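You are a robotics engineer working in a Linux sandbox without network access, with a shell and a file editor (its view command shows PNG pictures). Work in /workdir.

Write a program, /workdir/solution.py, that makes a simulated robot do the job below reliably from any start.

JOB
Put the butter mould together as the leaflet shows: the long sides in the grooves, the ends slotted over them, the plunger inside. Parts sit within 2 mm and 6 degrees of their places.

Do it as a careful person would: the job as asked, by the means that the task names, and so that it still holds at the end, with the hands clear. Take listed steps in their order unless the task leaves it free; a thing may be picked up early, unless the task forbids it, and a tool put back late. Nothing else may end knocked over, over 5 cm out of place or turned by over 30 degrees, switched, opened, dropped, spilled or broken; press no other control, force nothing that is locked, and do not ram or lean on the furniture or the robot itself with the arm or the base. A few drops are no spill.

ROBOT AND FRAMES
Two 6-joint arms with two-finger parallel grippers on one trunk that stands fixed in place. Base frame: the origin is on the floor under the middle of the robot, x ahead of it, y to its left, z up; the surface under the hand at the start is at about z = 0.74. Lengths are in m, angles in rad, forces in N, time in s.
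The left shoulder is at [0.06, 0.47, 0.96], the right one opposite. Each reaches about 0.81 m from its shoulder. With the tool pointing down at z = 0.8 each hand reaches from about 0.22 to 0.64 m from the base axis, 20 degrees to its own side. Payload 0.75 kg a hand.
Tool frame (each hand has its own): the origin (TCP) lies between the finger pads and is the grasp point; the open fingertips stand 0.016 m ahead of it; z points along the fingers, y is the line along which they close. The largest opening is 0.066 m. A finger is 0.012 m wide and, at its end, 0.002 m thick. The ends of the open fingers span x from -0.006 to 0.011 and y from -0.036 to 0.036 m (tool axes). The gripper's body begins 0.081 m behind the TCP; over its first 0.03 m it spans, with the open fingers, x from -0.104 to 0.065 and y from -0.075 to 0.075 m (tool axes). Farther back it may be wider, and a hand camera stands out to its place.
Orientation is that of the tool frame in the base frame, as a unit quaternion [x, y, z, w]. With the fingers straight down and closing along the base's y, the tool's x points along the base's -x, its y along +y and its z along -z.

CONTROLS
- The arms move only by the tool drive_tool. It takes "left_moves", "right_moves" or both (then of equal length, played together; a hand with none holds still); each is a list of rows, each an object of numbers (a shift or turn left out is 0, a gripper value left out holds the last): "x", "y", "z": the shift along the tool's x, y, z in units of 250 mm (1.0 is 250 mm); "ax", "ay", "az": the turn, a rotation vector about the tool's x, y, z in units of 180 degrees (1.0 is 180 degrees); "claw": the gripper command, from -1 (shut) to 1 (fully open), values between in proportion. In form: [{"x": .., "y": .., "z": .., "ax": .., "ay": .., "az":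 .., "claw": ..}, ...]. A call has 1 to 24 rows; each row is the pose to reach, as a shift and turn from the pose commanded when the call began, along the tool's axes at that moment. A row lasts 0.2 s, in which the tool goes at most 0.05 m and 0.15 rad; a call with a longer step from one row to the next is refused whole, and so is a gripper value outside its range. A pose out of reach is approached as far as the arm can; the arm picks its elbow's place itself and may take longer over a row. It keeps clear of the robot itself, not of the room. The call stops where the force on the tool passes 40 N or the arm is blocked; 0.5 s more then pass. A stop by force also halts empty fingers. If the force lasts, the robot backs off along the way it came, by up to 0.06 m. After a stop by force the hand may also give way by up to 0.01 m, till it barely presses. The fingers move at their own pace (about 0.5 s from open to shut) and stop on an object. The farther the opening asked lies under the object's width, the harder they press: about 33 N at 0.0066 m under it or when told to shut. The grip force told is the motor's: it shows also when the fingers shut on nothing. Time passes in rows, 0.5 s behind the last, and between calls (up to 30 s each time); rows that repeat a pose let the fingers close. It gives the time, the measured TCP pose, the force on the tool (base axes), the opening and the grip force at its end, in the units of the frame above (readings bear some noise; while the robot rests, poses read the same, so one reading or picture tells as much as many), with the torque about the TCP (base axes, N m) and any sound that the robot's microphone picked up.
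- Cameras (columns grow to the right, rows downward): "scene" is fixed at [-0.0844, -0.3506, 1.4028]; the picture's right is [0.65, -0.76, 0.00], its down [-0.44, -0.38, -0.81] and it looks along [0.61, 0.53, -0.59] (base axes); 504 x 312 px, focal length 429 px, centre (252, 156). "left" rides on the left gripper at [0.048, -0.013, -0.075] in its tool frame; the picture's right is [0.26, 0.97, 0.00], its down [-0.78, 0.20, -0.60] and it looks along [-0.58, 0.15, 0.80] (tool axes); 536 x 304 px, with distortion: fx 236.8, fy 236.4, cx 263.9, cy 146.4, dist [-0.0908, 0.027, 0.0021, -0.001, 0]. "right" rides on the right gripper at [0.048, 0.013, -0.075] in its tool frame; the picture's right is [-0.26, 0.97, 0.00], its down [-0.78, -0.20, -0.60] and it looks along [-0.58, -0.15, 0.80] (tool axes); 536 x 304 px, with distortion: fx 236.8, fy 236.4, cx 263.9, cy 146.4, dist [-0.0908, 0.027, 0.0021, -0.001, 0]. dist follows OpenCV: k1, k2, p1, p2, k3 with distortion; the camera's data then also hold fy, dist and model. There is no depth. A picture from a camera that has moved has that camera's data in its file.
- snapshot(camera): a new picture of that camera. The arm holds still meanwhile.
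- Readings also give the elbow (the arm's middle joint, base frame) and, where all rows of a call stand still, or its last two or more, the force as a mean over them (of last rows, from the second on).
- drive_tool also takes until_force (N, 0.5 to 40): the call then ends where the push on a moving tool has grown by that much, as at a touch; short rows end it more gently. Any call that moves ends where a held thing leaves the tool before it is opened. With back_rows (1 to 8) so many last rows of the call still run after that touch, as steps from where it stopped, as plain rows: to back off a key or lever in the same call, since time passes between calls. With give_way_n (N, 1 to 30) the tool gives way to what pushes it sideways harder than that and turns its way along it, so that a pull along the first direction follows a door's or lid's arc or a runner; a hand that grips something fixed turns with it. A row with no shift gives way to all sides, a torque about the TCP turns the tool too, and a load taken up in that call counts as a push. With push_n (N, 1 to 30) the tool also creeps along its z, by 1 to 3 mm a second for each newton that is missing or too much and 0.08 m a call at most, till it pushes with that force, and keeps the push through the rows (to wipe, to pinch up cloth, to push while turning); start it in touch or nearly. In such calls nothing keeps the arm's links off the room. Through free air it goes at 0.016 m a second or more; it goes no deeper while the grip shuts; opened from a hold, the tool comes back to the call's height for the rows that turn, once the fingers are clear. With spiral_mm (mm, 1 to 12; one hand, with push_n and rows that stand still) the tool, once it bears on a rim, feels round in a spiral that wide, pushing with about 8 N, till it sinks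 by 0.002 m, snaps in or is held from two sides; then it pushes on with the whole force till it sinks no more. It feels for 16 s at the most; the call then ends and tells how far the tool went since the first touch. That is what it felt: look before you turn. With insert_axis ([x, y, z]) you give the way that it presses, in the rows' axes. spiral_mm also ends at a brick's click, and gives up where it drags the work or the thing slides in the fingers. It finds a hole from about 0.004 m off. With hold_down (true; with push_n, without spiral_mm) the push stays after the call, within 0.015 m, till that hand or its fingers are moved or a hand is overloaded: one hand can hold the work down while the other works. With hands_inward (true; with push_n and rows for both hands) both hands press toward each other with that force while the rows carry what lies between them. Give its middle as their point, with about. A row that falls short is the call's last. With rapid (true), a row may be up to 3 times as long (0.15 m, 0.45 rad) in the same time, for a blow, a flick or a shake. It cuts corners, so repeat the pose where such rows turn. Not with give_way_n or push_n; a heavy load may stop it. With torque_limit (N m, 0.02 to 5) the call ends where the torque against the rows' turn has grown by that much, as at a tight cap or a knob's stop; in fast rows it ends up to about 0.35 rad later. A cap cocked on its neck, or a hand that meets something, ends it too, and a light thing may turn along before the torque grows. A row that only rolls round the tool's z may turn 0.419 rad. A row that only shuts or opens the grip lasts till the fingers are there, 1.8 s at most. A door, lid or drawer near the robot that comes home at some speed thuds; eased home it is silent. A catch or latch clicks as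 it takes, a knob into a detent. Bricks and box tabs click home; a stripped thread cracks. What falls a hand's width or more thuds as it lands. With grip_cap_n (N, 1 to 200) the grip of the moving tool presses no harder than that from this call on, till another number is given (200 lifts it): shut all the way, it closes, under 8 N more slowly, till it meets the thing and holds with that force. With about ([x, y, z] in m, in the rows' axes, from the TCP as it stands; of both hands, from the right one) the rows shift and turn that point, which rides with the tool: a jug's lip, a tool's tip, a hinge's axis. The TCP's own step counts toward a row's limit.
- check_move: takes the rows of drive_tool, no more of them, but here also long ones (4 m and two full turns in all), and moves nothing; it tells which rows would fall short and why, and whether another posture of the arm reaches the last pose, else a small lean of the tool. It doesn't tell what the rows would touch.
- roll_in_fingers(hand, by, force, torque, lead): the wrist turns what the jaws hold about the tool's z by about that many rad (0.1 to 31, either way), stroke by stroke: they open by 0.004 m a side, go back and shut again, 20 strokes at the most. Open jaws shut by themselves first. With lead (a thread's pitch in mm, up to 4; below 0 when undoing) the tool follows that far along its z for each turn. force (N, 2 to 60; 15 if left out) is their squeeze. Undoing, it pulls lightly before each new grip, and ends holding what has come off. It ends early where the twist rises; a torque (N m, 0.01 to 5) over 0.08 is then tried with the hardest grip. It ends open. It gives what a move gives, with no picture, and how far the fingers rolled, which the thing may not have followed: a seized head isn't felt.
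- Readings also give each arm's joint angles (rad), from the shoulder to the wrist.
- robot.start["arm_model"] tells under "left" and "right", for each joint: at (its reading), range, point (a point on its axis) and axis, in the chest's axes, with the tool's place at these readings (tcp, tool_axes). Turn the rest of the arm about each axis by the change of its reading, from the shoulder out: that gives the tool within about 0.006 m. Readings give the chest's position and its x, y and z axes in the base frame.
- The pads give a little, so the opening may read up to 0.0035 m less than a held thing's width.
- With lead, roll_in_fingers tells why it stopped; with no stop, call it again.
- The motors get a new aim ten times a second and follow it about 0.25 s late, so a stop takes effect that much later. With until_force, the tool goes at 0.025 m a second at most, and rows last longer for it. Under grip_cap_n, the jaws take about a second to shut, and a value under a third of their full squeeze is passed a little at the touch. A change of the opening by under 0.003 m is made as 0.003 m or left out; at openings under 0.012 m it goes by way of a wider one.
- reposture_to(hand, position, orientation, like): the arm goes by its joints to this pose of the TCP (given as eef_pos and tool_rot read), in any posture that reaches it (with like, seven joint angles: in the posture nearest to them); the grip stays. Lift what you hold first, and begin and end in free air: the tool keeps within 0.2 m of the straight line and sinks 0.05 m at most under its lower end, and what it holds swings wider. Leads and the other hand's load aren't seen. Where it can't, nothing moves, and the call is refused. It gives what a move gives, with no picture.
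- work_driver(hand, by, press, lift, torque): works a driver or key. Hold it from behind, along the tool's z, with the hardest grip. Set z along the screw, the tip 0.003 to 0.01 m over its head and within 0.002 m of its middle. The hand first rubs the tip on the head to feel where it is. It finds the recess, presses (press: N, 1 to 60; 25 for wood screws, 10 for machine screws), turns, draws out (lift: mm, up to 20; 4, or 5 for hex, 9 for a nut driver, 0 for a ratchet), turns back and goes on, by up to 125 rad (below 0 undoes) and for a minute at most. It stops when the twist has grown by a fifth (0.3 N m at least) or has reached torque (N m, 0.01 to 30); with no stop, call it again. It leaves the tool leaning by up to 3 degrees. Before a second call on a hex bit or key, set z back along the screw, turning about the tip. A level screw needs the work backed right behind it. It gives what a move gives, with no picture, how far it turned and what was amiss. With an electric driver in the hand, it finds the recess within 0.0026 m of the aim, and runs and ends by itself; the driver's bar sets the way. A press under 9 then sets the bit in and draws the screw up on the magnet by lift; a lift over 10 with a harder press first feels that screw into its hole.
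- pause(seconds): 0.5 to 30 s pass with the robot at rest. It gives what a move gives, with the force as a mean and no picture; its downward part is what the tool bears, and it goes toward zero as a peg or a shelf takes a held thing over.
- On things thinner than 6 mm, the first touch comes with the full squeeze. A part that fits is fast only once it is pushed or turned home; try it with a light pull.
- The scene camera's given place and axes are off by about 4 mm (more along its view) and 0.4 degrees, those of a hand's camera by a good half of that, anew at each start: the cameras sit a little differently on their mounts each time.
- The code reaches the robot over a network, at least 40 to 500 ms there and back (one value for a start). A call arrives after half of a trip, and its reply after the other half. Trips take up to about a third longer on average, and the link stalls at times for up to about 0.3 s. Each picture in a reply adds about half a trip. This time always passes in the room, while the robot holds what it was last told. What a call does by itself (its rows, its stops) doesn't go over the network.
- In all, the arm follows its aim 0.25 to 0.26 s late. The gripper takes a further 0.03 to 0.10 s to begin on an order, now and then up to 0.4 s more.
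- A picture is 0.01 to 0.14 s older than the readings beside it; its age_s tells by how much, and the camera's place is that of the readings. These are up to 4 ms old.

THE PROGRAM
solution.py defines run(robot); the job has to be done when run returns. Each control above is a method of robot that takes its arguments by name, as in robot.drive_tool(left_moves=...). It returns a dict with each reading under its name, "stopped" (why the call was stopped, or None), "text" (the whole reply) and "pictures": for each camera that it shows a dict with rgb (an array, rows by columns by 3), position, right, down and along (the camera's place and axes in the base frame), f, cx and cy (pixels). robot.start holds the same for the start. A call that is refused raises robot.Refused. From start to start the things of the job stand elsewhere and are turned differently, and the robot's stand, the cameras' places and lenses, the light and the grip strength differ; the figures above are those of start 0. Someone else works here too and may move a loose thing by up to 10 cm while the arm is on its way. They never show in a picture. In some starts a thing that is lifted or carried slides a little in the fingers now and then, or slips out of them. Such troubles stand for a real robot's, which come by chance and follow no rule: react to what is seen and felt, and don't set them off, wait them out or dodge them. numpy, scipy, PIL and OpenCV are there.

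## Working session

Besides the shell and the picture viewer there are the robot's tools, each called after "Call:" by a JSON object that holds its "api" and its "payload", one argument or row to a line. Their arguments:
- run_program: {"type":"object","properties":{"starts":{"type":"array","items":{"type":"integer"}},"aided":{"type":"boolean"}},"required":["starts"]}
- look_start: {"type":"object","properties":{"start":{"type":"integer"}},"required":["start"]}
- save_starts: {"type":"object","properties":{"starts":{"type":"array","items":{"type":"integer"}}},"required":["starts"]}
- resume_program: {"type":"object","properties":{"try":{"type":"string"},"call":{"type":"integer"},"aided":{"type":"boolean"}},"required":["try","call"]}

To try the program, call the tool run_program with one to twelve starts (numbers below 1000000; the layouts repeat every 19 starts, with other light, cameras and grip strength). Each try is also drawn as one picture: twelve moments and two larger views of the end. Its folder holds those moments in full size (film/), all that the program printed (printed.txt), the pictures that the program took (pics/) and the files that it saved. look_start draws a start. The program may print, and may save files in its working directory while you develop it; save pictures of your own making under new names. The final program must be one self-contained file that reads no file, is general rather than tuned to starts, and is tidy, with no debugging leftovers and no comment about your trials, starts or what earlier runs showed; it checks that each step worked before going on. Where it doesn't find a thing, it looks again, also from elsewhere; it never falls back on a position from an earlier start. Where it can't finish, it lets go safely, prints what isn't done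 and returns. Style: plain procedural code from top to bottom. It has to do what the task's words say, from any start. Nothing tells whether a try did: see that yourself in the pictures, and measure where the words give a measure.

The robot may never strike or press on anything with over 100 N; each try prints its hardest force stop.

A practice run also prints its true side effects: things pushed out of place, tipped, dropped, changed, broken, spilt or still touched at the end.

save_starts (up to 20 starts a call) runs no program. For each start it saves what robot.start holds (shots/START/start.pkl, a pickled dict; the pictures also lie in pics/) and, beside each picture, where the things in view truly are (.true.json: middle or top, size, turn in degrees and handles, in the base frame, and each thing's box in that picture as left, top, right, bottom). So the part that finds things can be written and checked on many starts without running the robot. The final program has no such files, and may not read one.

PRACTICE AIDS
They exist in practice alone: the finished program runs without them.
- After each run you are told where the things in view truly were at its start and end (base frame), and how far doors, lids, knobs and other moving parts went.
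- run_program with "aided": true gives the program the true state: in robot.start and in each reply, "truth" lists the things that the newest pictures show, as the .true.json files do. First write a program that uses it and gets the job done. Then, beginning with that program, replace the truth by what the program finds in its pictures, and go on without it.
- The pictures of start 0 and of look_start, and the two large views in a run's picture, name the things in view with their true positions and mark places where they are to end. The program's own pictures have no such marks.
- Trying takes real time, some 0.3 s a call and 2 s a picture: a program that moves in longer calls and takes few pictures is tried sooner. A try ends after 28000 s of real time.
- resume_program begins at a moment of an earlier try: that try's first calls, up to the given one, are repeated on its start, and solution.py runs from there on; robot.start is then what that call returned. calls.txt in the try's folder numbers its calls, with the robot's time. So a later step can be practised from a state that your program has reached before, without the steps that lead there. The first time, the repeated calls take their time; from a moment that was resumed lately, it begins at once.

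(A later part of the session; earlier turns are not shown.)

```bash
cd /workdir && cat src/p3.py
```

```text
# ---------------------------------------------------------------- the arms

SHOULDER = {"left": np.array([0.06, 0.47, 0.96]), "right": np.array([0.06, -0.47, 0.96])}
UPPER_ARM, FOREARM, HAND = 0.30594, 0.3, 0.2
REACH, WIDEST = 0.59, 66 * MM
TRAVEL_Z = 0.92

# What an arm's readings are off by: each joint's fixed offset, each joint's play (which changes with the posture),
# and the camera's mount. The last six belong to the thing that the arm is measuring itself against.
OFFSET, PLAY, MOUNT, ANCHOR = (slice(i, i + 6) for i in (0, 6, 12, 18))
PLAY_SPREAD = np.array([4, 4, 4, 5, 5, 5]) * 0.001


def tool_at(hand, joints):
    return (shift(*SHOULDER[hand]) @ turn("z", joints[0]) @ turn("y", joints[1]) @ shift(z=UPPER_ARM)
            @ turn("y", joints[2]) @ shift(z=FOREARM) @ turn("z", joints[3]) @ turn("y", joints[4])
            @ turn("z", joints[5]) @ shift(z=HAND))


def wrist_of(hand, tool):
    return tool[:3, 3] - HAND * tool[:3, 2] - SHOULDER[hand]


def joints_for(hand, tool, reach=0.605):
    """The joint angles for a tool pose; one that is too far out is drawn in level."""
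    x, y, z = wrist_of(hand, tool)
    out = min(np.hypot(x, y), np.sqrt(reach ** 2 - z ** 2))
    elbow = np.arccos((out ** 2 + z ** 2 - UPPER_ARM ** 2 - FOREARM ** 2) / (2 * UPPER_ARM * FOREARM))
    shoulder = np.arctan2(out, z) - np.arctan2(FOREARM * np.sin(elbow), UPPER_ARM + FOREARM * np.cos(elbow))
    waist = np.arctan2(y, x)
    rest = inv(turn("z", waist) @ turn("y", shoulder + elbow)) @ tool
    return np.r_[waist, shoulder, elbow, Rotation.from_matrix(rest[:3, :3]).as_euler("ZYZ")]


def read_tool(reply, hand):
    tool = shift(*reply[hand + "_eef_pos"])
    tool[:3, :3] = Rotation.from_quat(reply[hand + "_tool_rot"]).as_matrix()
    return tool


def home_of(robot, hand):
    """A pose up and back on the hand's own side, out of the scene camera's way."""
    shoulder = SHOULDER[hand]
    camera_outside = robot.start["pictures"]["scene"]["position"][1] / shoulder[1] > 1
    swing = -80 * DEG * np.sign(shoulder[1]) * camera_outside
    return shift(*shoulder) @ turn("z", swing) @ shift(0.27, 0, 0.04) @ HALF_TURN @ POINT_DOWN


def make_arm(robot, hand):
    picture, tool = robot.start["pictures"][hand], read_tool(robot.start, hand)
    joints, opening = joints_for(hand, tool), robot.start[hand + "_grip_width"]
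    mount, errors = inv(tool) @ camera_pose(picture), np.zeros(24)
    errors[MOUNT][:2] = find_camera_offset(make_view(picture), mount, opening)
    spread = spread_of([2.5 * DEG] * 6, PLAY_SPREAD, [0.8 * MM, 0.8 * MM, 2 * MM], [0.25 * DEG] * 3, [1] * 6)
    return {"robot": robot, "hand": hand, "mount": mount, "opening": opening, "joints": joints, "goal": joints,
            "aim": joints, "side": np.zeros(6), "trim": np.zeros(6), "miss": np.zeros(6),
            "errors": errors, "spread": spread, "anchor": None, "seen_at": joints, "home": home_of(robot, hand)}


def play_kept(arm, joints):
    """How much of the play in the last picture is still there at these joint angles."""
    return np.exp(-norm(joints - arm["seen_at"]) / 0.6)


def reading_error(arm, joints):
    return arm["errors"][OFFSET] + play_kept(arm, joints) * arm["errors"][PLAY]


def true_tool(arm, which="joints"):
    """Where the tool truly is or, for "goal", where it was last sent."""
    return tool_at(arm["hand"], arm[which] + reading_error(arm, arm[which]))


def true_mount(arm):
    return arm["mount"] @ from_vector(arm["errors"][MOUNT])


def true_camera(arm):
    return true_tool(arm) @ true_mount(arm)


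def goal_for(arm, tool):
    """What the joints have to read for the tool to truly be at this pose."""
    joints = joints_for(arm["hand"], tool, REACH + 3 * MM)
    return joints - reading_error(arm, joints - reading_error(arm, joints))


def trailing(arm, joints):
    """By how much the command has to lead the joints: gravity's sag, and friction against the last motion."""
    out = norm(wrist_of(arm["hand"], tool_at(arm["hand"], joints))[:2])
    sag = np.array([0, -43 * out, -9, 0, 0, 0])
    friction = np.array([4, 25 * out, 7, 2.5, 2.5, 4.5])
    return 0.001 * (sag + friction * arm["side"]) + arm["trim"]


def take_readings(arm, reply):
    arm["joints"] = joints_for(arm["hand"], read_tool(reply, arm["hand"]))
    arm["opening"] = reply[arm["hand"] + "_grip_width"]
    if reply["stopped"]:
        arm["goal"] = arm["aim"] = arm["joints"]
        raise RuntimeError(f"the {arm['hand']} arm was stopped: {reply['stopped']}")


def drive(arm, goals, opening=None):
    """Leads the joints through the goals, one row each, or more where the step is long."""
    hand, aims = arm["hand"], [arm["aim"]]
    for goal in goals:
        arm["side"] = np.where(abs(goal - arm["goal"]) > 0.0002, np.sign(goal - arm["goal"]), arm["side"])
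        arm["goal"] = goal
        last, aim = aims[-1], goal + trailing(arm, goal)
        distance, angle = apart(tool_at(hand, last), tool_at(hand, aim))
        count = int(max(distance / 0.035, angle / 0.11, abs(aim - last).max() / 0.12)) + 1
        aims += list(np.linspace(last, aim, count + 1)[1:])
    grip = {} if opening is None else {"claw": float(2 * opening / WIDEST - 1)}
    for first in range(1, len(aims), 24):
        origin = inv(tool_at(hand, arm["aim"]))
        steps = [to_vector(origin @ tool_at(hand, aim)) / np.repeat([0.25, np.pi], 3) for aim in aims[first:][:24]]
        rows = [dict(zip(("x", "y", "z", "ax", "ay", "az"), step.tolist()), **grip) for step in steps]
        reply = arm["robot"].drive_tool(**{hand + "_moves": rows})
        arm["aim"] = aims[first + len(rows) - 1]
        take_readings(arm, reply)


def straight(arm, start, end, step):
    """Goals along the straight line between two tool poses."""
    vector = to_vector(inv(start) @ end)
    count = int(max(norm(vector[:3]), 0.1 * norm(vector[3:])) / step) + 1
    return [goal_for(arm, start @ from_vector(vector * i / count)) for i in range(1, count + 1)]


def move(arm, *tools, step=15 * MM):
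    """Takes the tool through these poses on straight lines."""
    poses = (true_tool(arm, "goal"),) + tools
    drive(arm, [goal for start, end in zip(poses, tools) for goal in straight(arm, start, end, step)])


def raised(tool, height):
    return shift(z=max(height - tool[2, 3], 0)) @ tool


def travel(arm, tool, opening=None):
    """Up, across over everything on the table, and down to the pose."""
    start, over = true_tool(arm, "goal"), raised(tool, TRAVEL_Z)
    up = straight(arm, start, raised(start, TRAVEL_Z), 25 * MM)
    drive(arm, up + [goal_for(arm, over)] + straight(arm, over, tool, 25 * MM), opening)


def settle(arm, tool, back=(0, 0, 25 * MM)):
    """Comes to the pose from so far back with every joint moving, always the same way, so that friction acts
    the same."""
    goal = goal_for(arm, tool)
    run_up = goal_for(arm, shift(*back) @ tool) - goal + np.array([20, 9, -20, 25, 15, 30]) * 0.001
    arm["trim"] = np.clip(arm["trim"] + 0.35 * arm["miss"], -0.03, 0.03)
    drive(arm, [goal + run_up * share for share in (1, 1, 1, 0.8, 0.6, 0.45, 0.3, 0.2, 0.1, 0, 0, 0, 0)])
    arm["miss"] = goal - arm["joints"]


def set_fingers(arm, opening):
    """Opens or shuts the fingers with the arm's command left as it is."""
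    rows = [{"claw": float(2 * opening / WIDEST - 1)}] * 3
    take_readings(arm, arm["robot"].drive_tool(**{arm["hand"] + "_moves": rows}))


def relax(arm, lift=0.0):
    """Takes the load off a hand that presses on something, without moving it more than by the lift."""
    arm["goal"], arm["side"] = arm["joints"], np.zeros(6)
    drive(arm, [goal_for(arm, shift(z=lift) @ true_tool(arm)) if lift else arm["joints"]])


def renew_aim(arm):
    """Sends the arm, in free air, to where it is already aimed, so that its command is known exactly again."""
    tool = tool_at(arm["hand"], arm["aim"])
    take_readings(arm, arm["robot"].reposture_to(hand=arm["hand"], position=tool[:3, 3].tolist(),
                                                 orientation=Rotation.from_matrix(tool[:3, :3]).as_quat().tolist()))
    arm["trim"] = arm["miss"] = np.zeros(6)


def park(arm):
    if apart(true_tool(arm), arm["home"])[0] > 0.04:
        travel(arm, arm["home"])
        renew_aim(arm)


# ---------------------------------------------------------------- what is where

def make_things():
    """Each thing's pose is given in the frame of what it is on: the table (None), another thing or a camera.
    A part that is "astray" has fallen or is in the other hand, and may be at any height and tilt."""
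    things = {name: {"kind": kind, "on": None, "pose": None} for name, kind in
              (("base", "base"), ("long rack", "block"), ("end rack", "block"), ("plunger", "plunger"))}
    for kind, (number, side) in product(("long", "end"), ((1, 1), (2, -1))):
        things[f"{kind} {number}"] = {"kind": kind, "on": kind + " rack", "pose": shift(0, side * RACK_Y, RACK_FLOOR)}
    return {name: dict(thing, astray=False, last_seen=None, tries=0) for name, thing in things.items()}


def pose_of(cell, name):
    thing = cell["things"][name]
    if thing["on"] in cell["arms"]:
        return true_camera(cell["arms"][thing["on"]]) @ thing["pose"]
    return thing["pose"] if thing["on"] is None else pose_of(cell, thing["on"]) @ thing["pose"]


def things_on(cell, holder):
    return [name for name, thing in cell["things"].items() if thing["on"] == holder and thing["pose"] is not None]


def put_on(cell, name, holder, pose, astray=False):
    """Notes that the thing is at this pose now, on that holder."""
    if holder in cell["arms"]:
        pose = inv(true_camera(cell["arms"][holder])) @ pose
    elif holder:
        pose = inv(pose_of(cell, holder)) @ pose
    cell["things"][name].update(on=holder, pose=pose, astray=astray)
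    drop_anchor(cell["arms"].values(), name)


def drop_anchor(arms, name):
    for arm in arms:
        if arm["anchor"] == name:
            arm["anchor"] = None


def forget(cell, name):
    """Notes that the thing has to be looked for."""
    thing = cell["things"][name]
    if cell["things"].get(thing["on"], thing)["pose"] is not None:
        thing["last_seen"] = pose_of(cell, name)
    thing.update(on=None, pose=None)


def shape_of(cell, name, without=None):
    """The thing's shape together with what stands on it."""
    kind = cell["things"][name]["kind"]
    load = [cell["things"][other] for other in things_on(cell, name) if other != without]
    if kind == "base":
        filled = [np.sign(thing["pose"][1, 3]) for thing in load if thing["kind"] == "long"]
        own = base_shape([side * GROOVE_Y for side in (1, -1) if side not in filled])
    else:
        own = SHAPES[kind]
    return join((own, np.eye(4)), *[(SHAPES[thing["kind"]], thing["pose"]) for thing in load])


def bodies_around(cell, name, frame=np.eye(4)):
    """All else that is known, as (shape, pose in that frame)."""
    names = [other for holder in (None, "left", "right") for other in things_on(cell, holder) if other != name]
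    return [(shape_of(cell, other, name), inv(frame) @ pose_of(cell, other)) for other in names]


def other_arm(cell, arm):
    return cell["arms"]["right" if arm["hand"] == "left" else "left"]


# ---------------------------------------------------------------- looking

def take_view(cell, arm):
    picture = arm["robot"].snapshot(camera=arm["hand"])["pictures"][arm["hand"]]
    arm["joints"] = joints_for(arm["hand"], camera_pose(picture) @ inv(arm["mount"]))
    kept = np.ones(24)
    kept[PLAY] = play_kept(arm, arm["joints"])
    arm["errors"] *= kept
    arm["spread"] *= np.outer(kept, kept)
    arm["spread"][PLAY, PLAY] += spread_of(PLAY_SPREAD) * (1.1 - kept[PLAY] ** 2)
    arm["seen_at"] = arm["joints"]
    view, other = make_view(picture), other_arm(cell, arm)
    hide_fingers(view, inv(true_mount(arm)), arm["opening"])
    if apart(true_tool(arm), true_tool(other))[0] < 0.18:
        hide_fingers(view, inv(true_camera(arm)) @ true_tool(other), other["opening"], 20)
    return view


def loosen(cell, arm, name, distance, angle):
    """Lets the arm's next measurements find the thing about that far from where it was."""
    if arm["anchor"] != name:
        arm["spread"][ANCHOR], arm["spread"][:, ANCHOR], arm["anchor"] = 0, 0, name
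        arm["spread"][ANCHOR, ANCHOR] = spread_of(0, 0, 0.2 * MM, 0.05 * DEG, 0.05 * DEG, 0)
    free = cell["things"][name]["astray"]
    arm["spread"][ANCHOR, ANCHOR] += spread_of(distance, distance, free * distance, [free * angle] * 2, angle)


def expected_sight(arm, errors, pose):
    """The thing's pose in the camera's frame, given the arm's errors, and how it changes with each of them."""
    def sight(errors):
        tool = tool_at(arm["hand"], arm["joints"] + errors[OFFSET] + errors[PLAY])
        return inv(tool @ arm["mount"] @ from_vector(errors[MOUNT])) @ pose @ from_vector(errors[ANCHOR])

    seen = sight(errors)
    return seen, np.array([to_vector(inv(seen) @ sight(errors + nudge)) for nudge in 1e-6 * np.eye(24)]).T / 1e-6


def calibrate(arm, thing, fit):
    """A Kalman update of the arm's errors and of the thing's pose from where the picture shows the thing."""
    errors = arm["errors"]
    for _ in range(3):
        seen, slope = expected_sight(arm, errors, thing["pose"])
        spread = slope @ arm["spread"] @ slope.T
        gain = arm["spread"] @ slope.T @ inv(spread)
        errors = arm["errors"] + gain @ (to_vector(inv(seen) @ fit["pose"]) + slope @ (errors - arm["errors"]))
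    rest = np.eye(24) - gain @ slope
    arm["spread"] = rest @ arm["spread"] @ rest.T + gain @ fit["spread"] @ gain.T
    pose = thing["pose"] @ from_vector(errors[ANCHOR])
    thing["pose"] = pose if thing["astray"] else pose @ shift(z=TABLE_Z - pose[2, 3])
    arm["errors"] = np.r_[errors[:ANCHOR.start], np.zeros(6)]


def centre_fingers(arm, point):
    """A Kalman update of the camera's mount from a point, in the camera's frame, midway between the fingers."""
    def aside(errors):
        return carry(arm["mount"] @ from_vector(errors[MOUNT]), point)[1]

    slope = np.array([aside(arm["errors"] + nudge) - aside(arm["errors"]) for nudge in 1e-6 * np.eye(24)]) / 1e-6
    gain = arm["spread"] @ slope / (slope @ arm["spread"] @ slope + (0.2 * MM) ** 2)
    gain[ANCHOR] = 0
    arm["errors"] = arm["errors"] - gain * aside(arm["errors"])
    rest = np.eye(24) - np.outer(gain, slope)
    arm["spread"] = rest @ arm["spread"] @ rest.T + np.outer(gain, gain) * (0.2 * MM) ** 2


def fit_thing(cell, arm, view, name, start=None):
    guess, slope = expected_sight(arm, arm["errors"], cell["things"][name]["pose"])
    spread = slope @ arm["spread"] @ slope.T
    fit = fit_edges(view, shape_of(cell, name), guess, spread, bodies_around(cell, name, true_camera(arm)),
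                    start=start)
    off = to_vector(inv(guess) @ fit["pose"])
    fit["surprise"] = np.sqrt(off @ inv(spread) @ off)
    fit["merit"] = fit["match"] * (fit["support"] > 20 and fit["surprise"] < 5)
    return fit


def sight(cell, arm, view, name):
    """Measures a thing on the table in this view, also if it has been moved. Tells whether it was found."""
    thing, camera, shape = cell["things"][name], true_camera(arm), shape_of(cell, name)
    drop_anchor([other_arm(cell, arm)], name)
    if arm["anchor"] != name:
        loosen(cell, arm, name, 8 * MM, (4 if thing["astray"] else 2) * DEG)
    before, spread, others = thing["pose"], arm["spread"].copy(), bodies_around(cell, name, camera)
    fit = fit_thing(cell, arm, view, name)
    if fit["merit"] < 0.87:
        near = search_near(view, camera, colour_evidence(view, others), shape, before, np.arange(-12, 13, 4) * DEG, 50)
        fit = max(fit, fit_thing(cell, arm, view, name, inv(camera) @ near[1]), key=lambda fit: fit["merit"])
    if fit["merit"] < 0.8:
        loosen(cell, arm, name, *((20 * MM, 15 * DEG) if thing["astray"] else (0.2, 1.0)))
        rest = shift(*-carry(before, middle_of(shape))[:2], -TABLE_Z) @ before
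        for _, pose in [near] + search_table(view, camera, shape, others, rest)[:2]:
            thing["pose"] = pose if pose[:3, 0] @ before[:3, 0] > 0 else pose @ HALF_TURN
            elsewhere = fit_thing(cell, arm, view, name)
            if elsewhere["merit"] > max(0.75, fit["merit"] + 0.1):
                fit = elsewhere
                break
        else:
            thing["pose"], arm["spread"] = before, spread
    if fit["merit"] > 0.55:
        calibrate(arm, thing, fit)
    return fit["merit"] > 0.55


def measure_part(cell, arm, view, name, spread, slides, pivot=np.eye(4)):
    """Fits one part by itself, in the camera's frame: where it should be or, if that is clearly better, after one
    of the slides. The spread and the slides are given in the pivot's frame."""
    camera, shape = true_camera(arm), SHAPES[cell["things"][name]["kind"]]
    expected, others = inv(camera) @ pose_of(cell, name), bodies_around(cell, name, camera)
    axes = np.kron(np.eye(2), pivot[:3, :3])
    axes[:3, 3:] = np.cross(pivot[:3, 3], pivot[:3, :3].T).T
    stay = fit_edges(view, shape, expected, axes @ spread @ axes.T, others, (5, 4, 3, 2.5))
    if stay["even"] < 0.87:
        loose = axes @ (spread + spread_of(1.5 * MM, 0, 4 * MM, 0.5 * DEG, 3 * DEG, 0.3 * DEG)) @ axes.T
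        best = max((fit_edges(view, shape, expected @ pivot @ slide @ inv(pivot), loose, others) for slide in slides),
                   key=lambda fit: fit["even"])
        if best["even"] > max(stay["even"] + 0.15, 0.75) and best["support"] > stay["support"]:
            return dict(best, slid=True)
    return dict(stay, slid=False)


def search_upright(cell, view, camera, name, least_match=0.75):
    """Looks in this view for a thing that stands anywhere on the table. Tells whether it was found."""
    shape, others, last = shape_of(cell, name), bodies_around(cell, name, camera), cell["things"][name]["last_seen"]
    for score, pose in search_table(view, camera, shape, others)[:2]:
        reach = max(3, 4 * MM * view["focal"] / norm(pose[:3, 3] - camera[:3, 3]))
        fit = fit_edges(view, shape, inv(camera) @ pose, spread_of(0.01, 0.01, 0.003, 0.02, 0.02, 0.1), others,
                        (reach, reach, 3, 2.5, 2))
        if score > 0.35 and fit["match"] > least_match:
            pose, known = camera @ fit["pose"], 0 if last is None else yaw_of(last)
            put_on(cell, name, None, on_table(*pose[:2, 3], known + wrap(yaw_of(pose) - known, np.pi)))
            return True
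    return False


def ways_to_lie(kind):
    """How a fallen part may have come to rest: (roll, pitch, height of its foot)."""
    if kind == "plunger":
        ways = [(0, 0, 0), (102, 0, 0), (0, 118, 0), (25, 0, 0), (0, 20, 0), (75, 0, 0), (0, 0, 22), (102, 0, 22),
                (0, 0, 72), (20, 0, 55), (0, 15, 55)]
    else:
        ways = [(90, 0, 0), (90, 0, 22), (90, 0, 72), (90, 15, 0), (90, -15, 0), (0, 0, 8), (0, 15, 8), (30, 0, 0),
                (60, 0, 0), (120, 0, 0), (150, 0, 0)]
    return [resting(SHAPES[kind], turn("y", pitch * DEG) @ turn("x", roll * DEG), height * MM)
            for roll, pitch, height in ways]


def search_astray(cell, view, camera, name):
    """Looks in this view for a part that may lie anywhere and anyhow. Tells whether it was found."""
    kind = cell["things"][name]["kind"]
    shape, others = SHAPES[kind], bodies_around(cell, name, camera)
    starts = [item for rest in ways_to_lie(kind) for item in search_table(view, camera, shape, others, rest)[:2]]
    starts = [pose for score, pose in starts if score > 0.3] + [cell["things"][name]["last_seen"]]
    overturn = shift(*middle_of(shape)) @ turn("x", np.pi) @ shift(*-middle_of(shape))
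    evidence, found = colour_evidence(view, others), []
    for start, flip in product(starts, [np.eye(4)] if kind == "plunger" else [np.eye(4), overturn]):
        if start is None:
            continue
        fit = {"pose": inv(camera) @ start @ flip}
        for reaches in ((10, 10, 7, 5), (5, 4, 3, 2.5)):
            fit = fit_edges(view, shape, fit["pose"], spread_of([10 * MM] * 3, [10 * DEG] * 3), others, reaches)
        score = slide_shape(view, evidence, shape, fit["pose"], 1)[0]
        if fit["even"] > 0.65 and fit["support"] > 20 and lowest(shape, camera @ fit["pose"]) > TABLE_Z - 10 * MM:
            found.append((fit["even"] + fit["match"] + score, camera @ fit["pose"]))
    if found:
        put_on(cell, name, None, max(found, key=lambda item: item[0])[1], astray=True)
    return bool(found)


def survey(cell, names):
    """Looks for these things with the scene camera."""
    for arm in cell["arms"].values():
        park(arm)
    picture = cell["robot"].snapshot(camera="scene")["pictures"]["scene"]
    view = make_view(picture)
    for name in names:
        search_upright(cell, view, camera_pose(picture), name, 0.55)


def facing(arm, pose):
    """The pose, or the same turned by half, whichever has its x axis toward the arm's shoulder."""
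    return pose if pose[:2, 0] @ (SHOULDER[arm["hand"]] - pose[:3, 3])[:2] > 0 else pose @ HALF_TURN


def reaches(arm, tool, rise=0.0):
    return norm(wrist_of(arm["hand"], shift(z=rise) @ tool)) < REACH


def strain(arm, tool):
    """How near the pose takes the arm to the end of its reach or of a wrist joint's range: 1 at the very end."""
    roll, bend, spin = joints_for(arm["hand"], tool)[3:]
    out = norm(wrist_of(arm["hand"], tool))
    return max(abs(out - 0.39) / (REACH - 0.39), abs(roll) / 2.8, abs(bend - 1.2) / 0.9, abs(spin) / 2.8)


def viewpoint(arm, point, heading, distance):
    """A tool pose that shows the point clear of the fingers, from the heading's side as far as the arm allows."""
    x, y, _ = SHOULDER[arm["hand"]] - point
    for share in (1, 0.75, 0.5, 0.25, 0):
        for lean in np.arange(0, 46 - 30 * share, 5) * DEG:
            tool = turn("z", np.arctan2(y, x) + share * wrap(heading - np.arctan2(y, x))) @ POINT_DOWN
            tool = tool @ turn("y", -lean)
            tool[:3, 3] = point - carry(tool @ arm["mount"], distance * np.array([0, -0.18, 0.984]))
            if reaches(arm, tool):
                return tool
    return tool


def view_from_above(cell, arm, point, distance, swing=0.0):
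    """Takes a picture of the point, from the shoulder's side or so far round from there."""
    x, y, _ = SHOULDER[arm["hand"]] - point
    laden = bool(things_on(cell, arm["hand"]))
    park(other_arm(cell, arm))
    travel(arm, viewpoint(arm, point, np.arctan2(y, x) + swing, max(distance, 0.31 * laden)), None if laden else WIDEST)
    return take_view(cell, arm)


def nearest_arm(cell, point):
    return cell["arms"]["left" if point[1] > 0 else "right"]


def locate(cell, name):
    """If the thing's place isn't known, looks for it where it was last and then all over the table."""
    thing = cell["things"][name]
    search = search_upright if thing["kind"] in ("base", "block") else search_astray
    stops = [(x, y, 0.36, 0) for x, y in ((0.5, 0.15), (0.52, 0.55), (0.55, -0.15), (0.34, 0.3), (0.34, -0.05),
                                          (0.6, 0.35), (0.34, 0.62))]
    if thing["last_seen"] is not None:
        stops = [(*thing["last_seen"][:2, 3], 0.28, swing) for swing in (0, 0.9, -0.9)] + stops
    for x, y, distance, swing in stops:
        if thing["pose"] is None:
            arm = nearest_arm(cell, (x, y))
            view = view_from_above(cell, arm, np.array([x, y, TABLE_Z]), distance, swing)
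            search(cell, view, true_camera(arm), name)
    if thing["pose"] is None:
        raise RuntimeError(f"the {name} wasn't found")


def look_at(cell, arm, name):
    """Measures a thing with the hand's camera and gives the view. Looks again, also from elsewhere, if need be."""
    for swing, distance in ((0, 0.24), (0.7, 0.3), (-0.7, 0.3), (0, 0.24)):
        expected = carry(pose_of(cell, name), middle_of(shape_of(cell, name)))
        view = view_from_above(cell, arm, expected, distance, swing)
        found = sight(cell, arm, view, name)
        if found and norm(carry(pose_of(cell, name), middle_of(shape_of(cell, name))) - expected) < 20 * MM:
            return view
    forget(cell, name)
    raise RuntimeError(f"the {name} isn't where it was")
```

```bash
cd /workdir && cat src/p4.py
```

```text
# ---------------------------------------------------------------- choosing a grip

GRIPS = {"long": shift(20 * MM, 0, LONG_HEIGHT - 18 * MM), "end": shift(z=END_HEIGHT - 18 * MM),
         "plunger": shift(z=71 * MM)}
# What the fingers span when they take a part from its top, and from its side.
WIDTHS = {"long": (THICK, LONG_HEIGHT), "end": (THICK, END_HEIGHT), "plunger": (KNOB, STEM)}
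# Where the base or a draining block is held to draw it: middle, width and gripping height of the strip between a
# groove and the outer side, or of the long side that stands in that groove.
HANDLES = {"base": (53.1 * MM, 28.8 * MM, 33 * MM), "block": (41.8 * MM, 16.5 * MM, 29 * MM),
           "long": (GROOVE_Y, THICK, 57 * MM)}


def list_grips(kind):
    """The ways to take a part, the best first, as (cost, the tool's pose in the part's frame). The tool leans
    where the arm's reach calls for it. Grips from the side are for a part that has fallen."""
    if kind == "plunger":
        spins = [turn("z", angle * DEG) for angle in range(0, 360, 15)]
        tops = [(0.16 * (abs(spin[0, 0]) > 0.01), spin @ GRIPS[kind]) for spin in spins]
        sides = [spin @ shift(0, -3 * MM, 36 * MM) @ turn("x", -np.pi / 2) @ ACROSS for spin in spins]
    else:
        spins, (usual, _, height) = (np.eye(4), HALF_TURN), GRIPS[kind][:3, 3]
        tops = [(0.7 * (x != usual) + abs(x - usual), spin @ shift(x, 0, height))
                for spin, x in product(spins, MM * np.array([0, 20, -20, 38, -38]))]
        sides = [spin @ shift(x, 2 * MM, WIDTHS[kind][1] / 2) @ turn("x", -np.pi / 2)
                 for spin, x in product(spins, MM * np.array([17, -17, 43, -43]))]
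    grips = []
    for lean in np.arange(0, 37, 3) * DEG:
        tool = POINT_DOWN @ turn("y", -lean)
        grips += [(cost + lean, top @ tool) for cost, top in tops]
        grips += [(2 + lean + 10 * norm(tips[:2, 3]), tips @ spin @ tool @ shift(z=-FINGERTIP))
                  for tips, spin in product(sides, (np.eye(4), HALF_TURN))]
    return sorted(grips, key=lambda item: item[0])


ALL_GRIPS = {kind: list_grips(kind) for kind in GRIPS}


def from_side(grip):
    return grip[2, 2] > -0.68


def width_at(kind, grip):
    return WIDTHS[kind][int(from_side(grip))]


def opening_for(kind, grip):
    return min(width_at(kind, grip) + 23 * MM, WIDEST)


def toward_shoulder(arm, tool):
    """The cosine of the angle, seen from above, between the tool's x axis and the way to the shoulder."""
    way = (SHOULDER[arm["hand"]] - tool[:3, 3])[:2]
    return tool[:2, 0] @ way / norm(way)


def plan_part_grip(arm, kind, pose, bodies=()):
    """The best (cost, grip) with which the arm gets at the part without touching the bodies; or (inf, None)."""
    for cost, grip in ALL_GRIPS[kind]:
        tool = pose @ grip
        steep, turned = -tool[2, 2], toward_shoulder(arm, tool)
        if (steep > np.cos(50 * DEG) and turned >= 0 and reaches(arm, tool, 30 * MM) and strain(arm, tool) < 1
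                and not collides(hand_points(tool, opening_for(kind, grip)), bodies)):
            return cost, grip
    return np.inf, None


def plan_grip(arm, pose, grip, most=36 * DEG):
    """The tool's pose at a grip on an upright thing, leaning as little as the arm's reach allows; or None."""
    for lean in np.arange(0, most + DEG, 3 * DEG):
        tool = inv(pose) @ facing(arm, pose) @ grip @ POINT_DOWN @ turn("y", -lean)
        if reaches(arm, pose @ tool, 30 * MM):
            return tool
    return None


def best_hand(cell, name):
    """The arm that gets at the part best, and its grip, which is None if there is no way. A part that comes up
    on its side has to change hands, and is wanted in the left."""
    kind, pose, bodies = cell["things"][name]["kind"], pose_of(cell, name), bodies_around(cell, name)
    left, right = (plan_part_grip(arm, kind, pose, bodies) for arm in cell["arms"].values())
    if right[1] is None:
        return cell["arms"]["left"] if left[1] is not None else nearest_arm(cell, pose[:3, 3]), left[1]
    if right[0] + (-0.2 if from_side(right[1]) else 0.28) < left[0]:
        return cell["arms"]["right"], right[1]
    return cell["arms"]["left"], left[1]


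def grip_on(cell, arm, name):
    """The tool's pose in the frame of the part that it holds."""
    return inv(true_mount(arm) @ cell["things"][name]["pose"])


def clearance(cell, name, pose):
    """How far the thing would be from all else on the table at this pose."""
    own = carry(pose, shape_of(cell, name)["points"][::5])[:, :2]
    rest = np.vstack([carry(pose_of(cell, other), shape_of(cell, other)["points"][::5])[:, :2]
                      for other in things_on(cell, None) if other != name])
    return norm(own[:, None] - rest, axis=2).min()


# ---------------------------------------------------------------- handling the things

def close_in(cell, arm, name, grip, opening, sideways=1.5 * MM):
    """Brings the open hand to the grip on a thing, measuring the thing again on the way."""
    planned = pose_of(cell, name)
    travel(arm, planned @ grip @ shift(z=-65 * MM), opening)
    for attempt in range(12):
        if not sight(cell, arm, take_view(cell, arm), name) or apart(pose_of(cell, name), planned)[0] > 12 * MM:
            raise RuntimeError(f"the {name} has moved")
        target = pose_of(cell, name) @ grip
        off = to_vector(inv(target) @ true_tool(arm)) / (1 + 0.1 * attempt)
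        if norm(off[:3]) < 2 * MM and abs(off[1]) < sideways and norm(off[3:]) < 1.2 * DEG:
            return
        settle(arm, target, -60 * MM * target[:3, 2])
    raise RuntimeError(f"the hand didn't get to its place at the {name}")


def shut_on(arm, name, width):
    set_fingers(arm, 0)
    if abs(arm["opening"] - width) > 4.5 * MM:
        raise RuntimeError(f"the fingers missed the {name}")


def let_go(arm, opening):
    relax(arm)
    set_fingers(arm, opening)
    move(arm, true_tool(arm, "goal") @ shift(z=-55 * MM), step=10 * MM)


def holds(arm):
    return arm["opening"] > 5 * MM


def check_hold(cell, arm, view, name, fresh=False):
    """Measures the part in the fingers if the grip is fresh or the part has slid. Tells whether it was seen."""
    if not holds(arm):
        raise RuntimeError(f"the {name} isn't in the fingers")
    spread = spread_of([0.3 * MM] * 3, 0.3 * DEG, 0.2 * DEG, 0.3 * DEG)
    if fresh:
        spread += spread_of([MM] * 3, 0, DEG, 0) + spread_of(0, 0, 0, 0.7 * DEG, 0, DEG) * (name == "plunger")
    for across in ([0], [-8, 8]):
        slides = [shift(x * MM, 0, z * MM) for x in across for z in range(-4, 21, 4)]
        fit = measure_part(cell, arm, view, name, spread, slides, grip_on(cell, arm, name))
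        if fit["even"] > 0.6:
            if fresh or fit["slid"]:
                cell["things"][name]["pose"] = fit["pose"]
            return True
    return False


def grasp(cell, arm, name, grip, pose):
    """Shuts the fingers on the part at that pose. They centre it, and square up a board."""
    off = to_vector(inv(true_tool(arm)) @ pose @ grip)
    off[[1] if name == "plunger" else [1, 3, 5]] = 0
    shut_on(arm, name, width_at(cell["things"][name]["kind"], grip))
    put_on(cell, name, arm["hand"], true_tool(arm) @ from_vector(off) @ inv(grip))
    cell["things"][name]["tries"] = 0


def lift(cell, arm, name):
    """Lifts the part that has just been grasped, and measures how it sits in the fingers."""
    move(arm, shift(z=40 * MM) @ true_tool(arm, "goal"), step=8 * MM)
    seen, grip = check_hold(cell, arm, take_view(cell, arm), name, fresh=True), grip_on(cell, arm, name)
    if seen and name != "plunger" and not from_side(grip):
        centre_fingers(arm, carry(cell["things"][name]["pose"], grip[:3, 3] * [1, 0, 1]))


def pick_up(cell, arm, name, grip):
    """Takes the part with the tool at this pose in its frame. At a part on its side the fingertips feel their
    way down to what it lies on."""
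    thing = cell["things"][name]
    target = (thing["pose"] if thing["on"] else np.eye(4)) @ grip
    if from_side(grip):
        close_in(cell, arm, thing["on"] or name, target @ shift(z=-7 * MM), opening_for(thing["kind"], grip), 0.8 * MM)
        move(arm, true_tool(arm, "goal") @ shift(z=17 * MM), step=2 * MM)
        relax(arm)
    else:
        close_in(cell, arm, thing["on"] or name, target, opening_for(thing["kind"], grip))
    grasp(cell, arm, name, grip, pose_of(cell, name))
    lift(cell, arm, name)


def drag(cell, arm, name, fits, farthest, widest_turn):
    """Takes hold of the base or a draining block and draws it, as little as will do, to where fits(pose)."""
    pose, kind = pose_of(cell, name), cell["things"][name]["kind"]
    side = np.sign(pose[:2, 1] @ (SHOULDER[arm["hand"]] - pose[:3, 3])[:2])
    if kind == "base" and any(side * cell["things"][part]["pose"][1, 3] > 0.02 for part in things_on(cell, name)):
        kind = "long"
    middle, width, height = HANDLES[kind]
    handle = shift(y=middle * side)
    grips = (plan_grip(arm, pose @ handle, shift(along, 0, height), most)
             for along, most in ((0, 0), (20 * MM, 0), (30 * MM, 36 * DEG)))
    grip = next((handle @ grip for grip in grips if grip is not None), None)
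    x, y, _ = SHOULDER[arm["hand"]] - pose[:3, 3]
    room = min(clearance(cell, name, pose) - 2 * MM, 25 * MM)
    moves = product(np.arange(0, farthest + MM, 10 * MM), np.arange(-60, 61, 20) * DEG,
                    np.arange(-widest_turn, widest_turn + DEG, 5 * DEG))
    for far, way, twist in sorted(moves, key=lambda move: move[0] + 0.002 * abs(move[1]) + 0.1 * abs(move[2])):
        step = far * np.array([np.cos(np.arctan2(y, x) + way), np.sin(np.arctan2(y, x) + way)])
        path = [shift(*step * share) @ pose @ turn("z", twist * share) for share in (0.25, 0.5, 0.75, 1)]
        if grip is not None and fits(path[-1]) and min(clearance(cell, name, spot) for spot in path) > room:
            break
    else:
        raise RuntimeError(f"the {name} can't be brought within reach")
    opening = width + (23 * MM if kind == "long" else 7 * MM)
    close_in(cell, arm, name, grip, opening)
    shut_on(arm, name, width)
    held = inv(true_tool(arm)) @ pose_of(cell, name)
    move(arm, path[-1] @ inv(pose) @ true_tool(arm, "goal"), step=8 * MM)
    pose = true_tool(arm) @ held
    cell["things"][name]["pose"] = on_table(*pose[:2, 3], yaw_of(pose))
    loosen(cell, arm, name, 5 * MM, 2 * DEG)
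    let_go(arm, opening)


def pull_clear(cell, arm, name):
    """Sets the shut fingertips on a fallen part that can't be gripped, and draws it toward open table."""
    shape, pose = shape_of(cell, name), pose_of(cell, name)
    middle = carry(pose, middle_of(shape))
    top = 1 - cast(np.array([[0, 0, 1.0]]), [(shape, inv(shift(*middle[:2], 1) @ POINT_DOWN) @ pose)])[0][0]
    crowd = np.vstack([carry(body, other["points"]) for other, body in bodies_around(cell, name)])

    def unease(step):
        far = norm(middle + step - SHOULDER[arm["hand"]])
        return (np.exp(-norm((crowd - middle - step)[:, :2], axis=1) / 0.04).mean() + 10 * max(far - 0.5, 0) ** 2
                + 10 * max(0.33 - middle[0] - step[0], 0) ** 2)

    step = min((turn("z", way * DEG)[:3, 0] * 60 * MM for way in range(0, 360, 20)), key=unease)
    x, y, _ = SHOULDER[arm["hand"]] - middle
    spot = shift(*middle[:2], max(top, middle[2])) @ turn("z", np.arctan2(y, x))
    grip = plan_grip(arm, spot, np.eye(4), 45 * DEG)
    if grip is None:
        raise RuntimeError(f"the {name} is out of reach")
    tool = spot @ grip @ shift(z=-FINGERTIP)
    travel(arm, shift(z=25 * MM) @ tool, 0)
    move(arm, shift(z=-7 * MM) @ tool, shift(z=-10 * MM) @ shift(*step) @ tool, step=5 * MM)
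    move(arm, shift(z=50 * MM) @ true_tool(arm, "goal"))
    forget(cell, name)


def free_spot(cell, arm, name, rest):
    """The roomiest spot where the arm can set its part down, resting like this, for the left hand to take."""
    grip, again = grip_on(cell, arm, name), GRIPS[cell["things"][name]["kind"]] @ POINT_DOWN
    spots = []
    for x, y, swing in product(np.arange(0.30, 0.47, 0.02), np.arange(-0.1, 0.7, 0.025), (0, 0.6, -0.6)):
        heading = np.arctan2(SHOULDER[arm["hand"]][1] - y, SHOULDER[arm["hand"]][0] - x)
        spot = on_table(x, y, heading + swing - yaw_of(rest @ grip))
        if reaches(arm, spot @ rest @ grip, 0.06) and reaches(cell["arms"]["left"], spot @ again, 0.1):
            effort = 0.01 * abs(swing) + 0.02 * norm((spot - true_tool(arm))[:2, 3]) + 0.3 * max(0.36 - x, 0)
            spots.append((min(clearance(cell, name, spot @ rest), 0.07) - effort, spot @ rest))
    if not spots:
        raise RuntimeError(f"there is no spot to put the {name} on")
    return max(spots, key=lambda item: item[0])[1]


def put_down(cell, arm, name):
    """Stands the held part on the table, or lays it there if it is held from its side, and lets go of it."""
    kind, grip = cell["things"][name]["kind"], grip_on(cell, arm, name)
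    rest = resting(SHAPES[kind], POINT_DOWN @ inv(grip)) if from_side(grip) else np.eye(4)
    spot = free_spot(cell, arm, name, rest)
    park(other_arm(cell, arm))
    travel(arm, shift(z=40 * MM) @ spot @ grip)
    check_hold(cell, arm, take_view(cell, arm), name)
    settle(arm, shift(z=5 * MM) @ spot @ grip_on(cell, arm, name))
    move(arm, shift(z=-10 * MM) @ true_tool(arm, "goal"), step=2 * MM)
    pose = pose_of(cell, name)
    put_on(cell, name, None, pose if from_side(grip) else on_table(*pose[:2, 3], yaw_of(pose)), from_side(grip))
    let_go(arm, min(width_at(kind, grip) + 30 * MM, WIDEST))


def plan_meeting(giver, taker, kind, held):
    """The part's pose and the taker's grip for a change of hands, with the two tools in a V between the arms."""
    busy = cKDTree(hand_points(held, width_at(kind, held)))
    plans = []
    for cost, grip in ALL_GRIPS[kind]:
        gap = busy.query(hand_points(grip, opening_for(kind, grip)))[0].min() if grip[2, 2] < -0.999 else 0
        for x, y, swing, tilt in product((0.34, 0.4), (-0.05, 0, 0.05), (-0.6, -0.3, 0, 0.3, 0.6), (-0.2, 0, 0.2)):
            if gap > 3 * MM:
                frame = turn("z", swing - np.sign(SHOULDER[giver["hand"]][1]) * np.pi / 2) @ turn("y", tilt)
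                ways = np.array([held[:3, 2] - grip[:3, 2], -held[:3, 2] - grip[:3, 2]])
                pose = from_vector(np.r_[0, 0, 0, Rotation.align_vectors(frame[:3, [0, 2]].T, ways)[0].as_rotvec()])
                pose = shift(x, y, 0.9) @ pose @ shift(*-grip[:3, 3])
                worst = max(strain(giver, pose @ held), strain(taker, pose @ grip),
                            strain(taker, pose @ grip @ shift(z=-0.14)))
                plans.append((max(worst, 0.8) + 0.1 * (worst + cost) - 20 * min(gap, 12 * MM), worst, pose, grip))
    plans = [plan for plan in plans if plan[1] < 1]
    return min(plans, key=lambda plan: plan[0])[2:] if plans else None


def hand_over(cell, giver, name):
    """Passes a part that is held from its side to the other hand, which takes it by its top."""
    taker, thing = other_arm(cell, giver), cell["things"][name]
    plan = plan_meeting(giver, taker, thing["kind"], grip_on(cell, giver, name))
    if plan is None:
        return put_down(cell, giver, name)
    pose, grip = plan
    opening, held = opening_for(thing["kind"], grip), thing["pose"]
    look_at(cell, taker, "base")
    park(taker)
    travel(giver, pose @ grip_on(cell, giver, name))
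    put_on(cell, name, None, pose_of(cell, name), astray=True)
    try:
        travel(taker, thing["pose"] @ grip @ shift(z=-0.14), opening)
        if not sight(cell, taker, take_view(cell, taker), name):
            raise RuntimeError(f"the {name} wasn't seen in the other hand")
        close_in(cell, taker, name, grip, opening)
    finally:
        pose = thing["pose"]
        thing.update(on=giver["hand"], pose=held, astray=False)
    grasp(cell, taker, name, grip, pose)
    let_go(giver, WIDEST)
    move(giver, true_tool(giver, "goal") @ shift(z=-60 * MM))
    park(giver)
    lift(cell, taker, name)


def take(cell, name):
    """Picks the part up with the hand that gets at it best; if none does, draws it or its block to a better spot."""
    thing = cell["things"][name]
    thing["tries"] += 1
    if thing["tries"] % 4 == 0:
        forget(cell, name)
    kind, holder = thing["kind"], thing["on"] or name
    locate(cell, holder)
    arm = best_hand(cell, name)[0]
    view = look_at(cell, arm, holder)
    on_block = cell["things"][holder]["kind"] == "block"
    if on_block:
        fit = measure_part(cell, arm, view, name, spread_of(MM, MM, 0.5 * MM, DEG, 0.3 * DEG, 0.5 * DEG),
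                           [shift(x * MM) for x in range(-18, 19, 6)])
        if fit["slid"]:
            thing["pose"] = thing["pose"] @ shift((inv(pose_of(cell, name)) @ true_camera(arm) @ fit["pose"])[0, 3])
    if thing["astray"]:
        for other in things_on(cell, None):
            if other != name and norm((pose_of(cell, other) - thing["pose"])[:2, 3]) < 0.17:
                sight(cell, arm, view, other)
    grip = plan_part_grip(arm, kind, pose_of(cell, name), bodies_around(cell, name))[1]
    say("GRIP", name, arm["hand"], None if grip is None else fmt(grip), "at", fmt(pose_of(cell, name)))
    if grip is not None:
        pick_up(cell, arm, name, grip)
    elif on_block:
        drag(cell, arm, holder, lambda spot: plan_part_grip(arm, kind, spot @ thing["pose"])[0] < 31 * DEG,
             40 * MM, 20 * DEG)
    elif best_hand(cell, name)[1] is None:
        pull_clear(cell, arm, name)


def sits_well(cell, name):
    """Whether the left hand holds the part at the usual spot, deep enough, and nearly straight down."""
    thing = cell["things"][name]
    if thing["on"] != "left":
        return False
    grip, usual = grip_on(cell, cell["arms"]["left"], name), GRIPS[thing["kind"]]
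    return (grip[2, 2] < -np.cos(25 * DEG) and grip[2, 3] < usual[2, 3] + 15 * MM
            and abs(grip[0, 3] * np.sign(grip[0, 0]) - usual[0, 3]) < 12 * MM)


def fetch(cell, name):
    """Gets the part into the left hand, by way of the other hand and the table if the first grip won't do."""
    for _ in range(10):
        arm = cell["arms"].get(cell["things"][name]["on"])
        if sits_well(cell, name):
            return
        if arm is None:
            take(cell, name)
        elif from_side(grip_on(cell, arm, name)):
            hand_over(cell, arm, name)
        else:
            put_down(cell, arm, name)
    raise RuntimeError(f"the {name} didn't come into the left hand")
```

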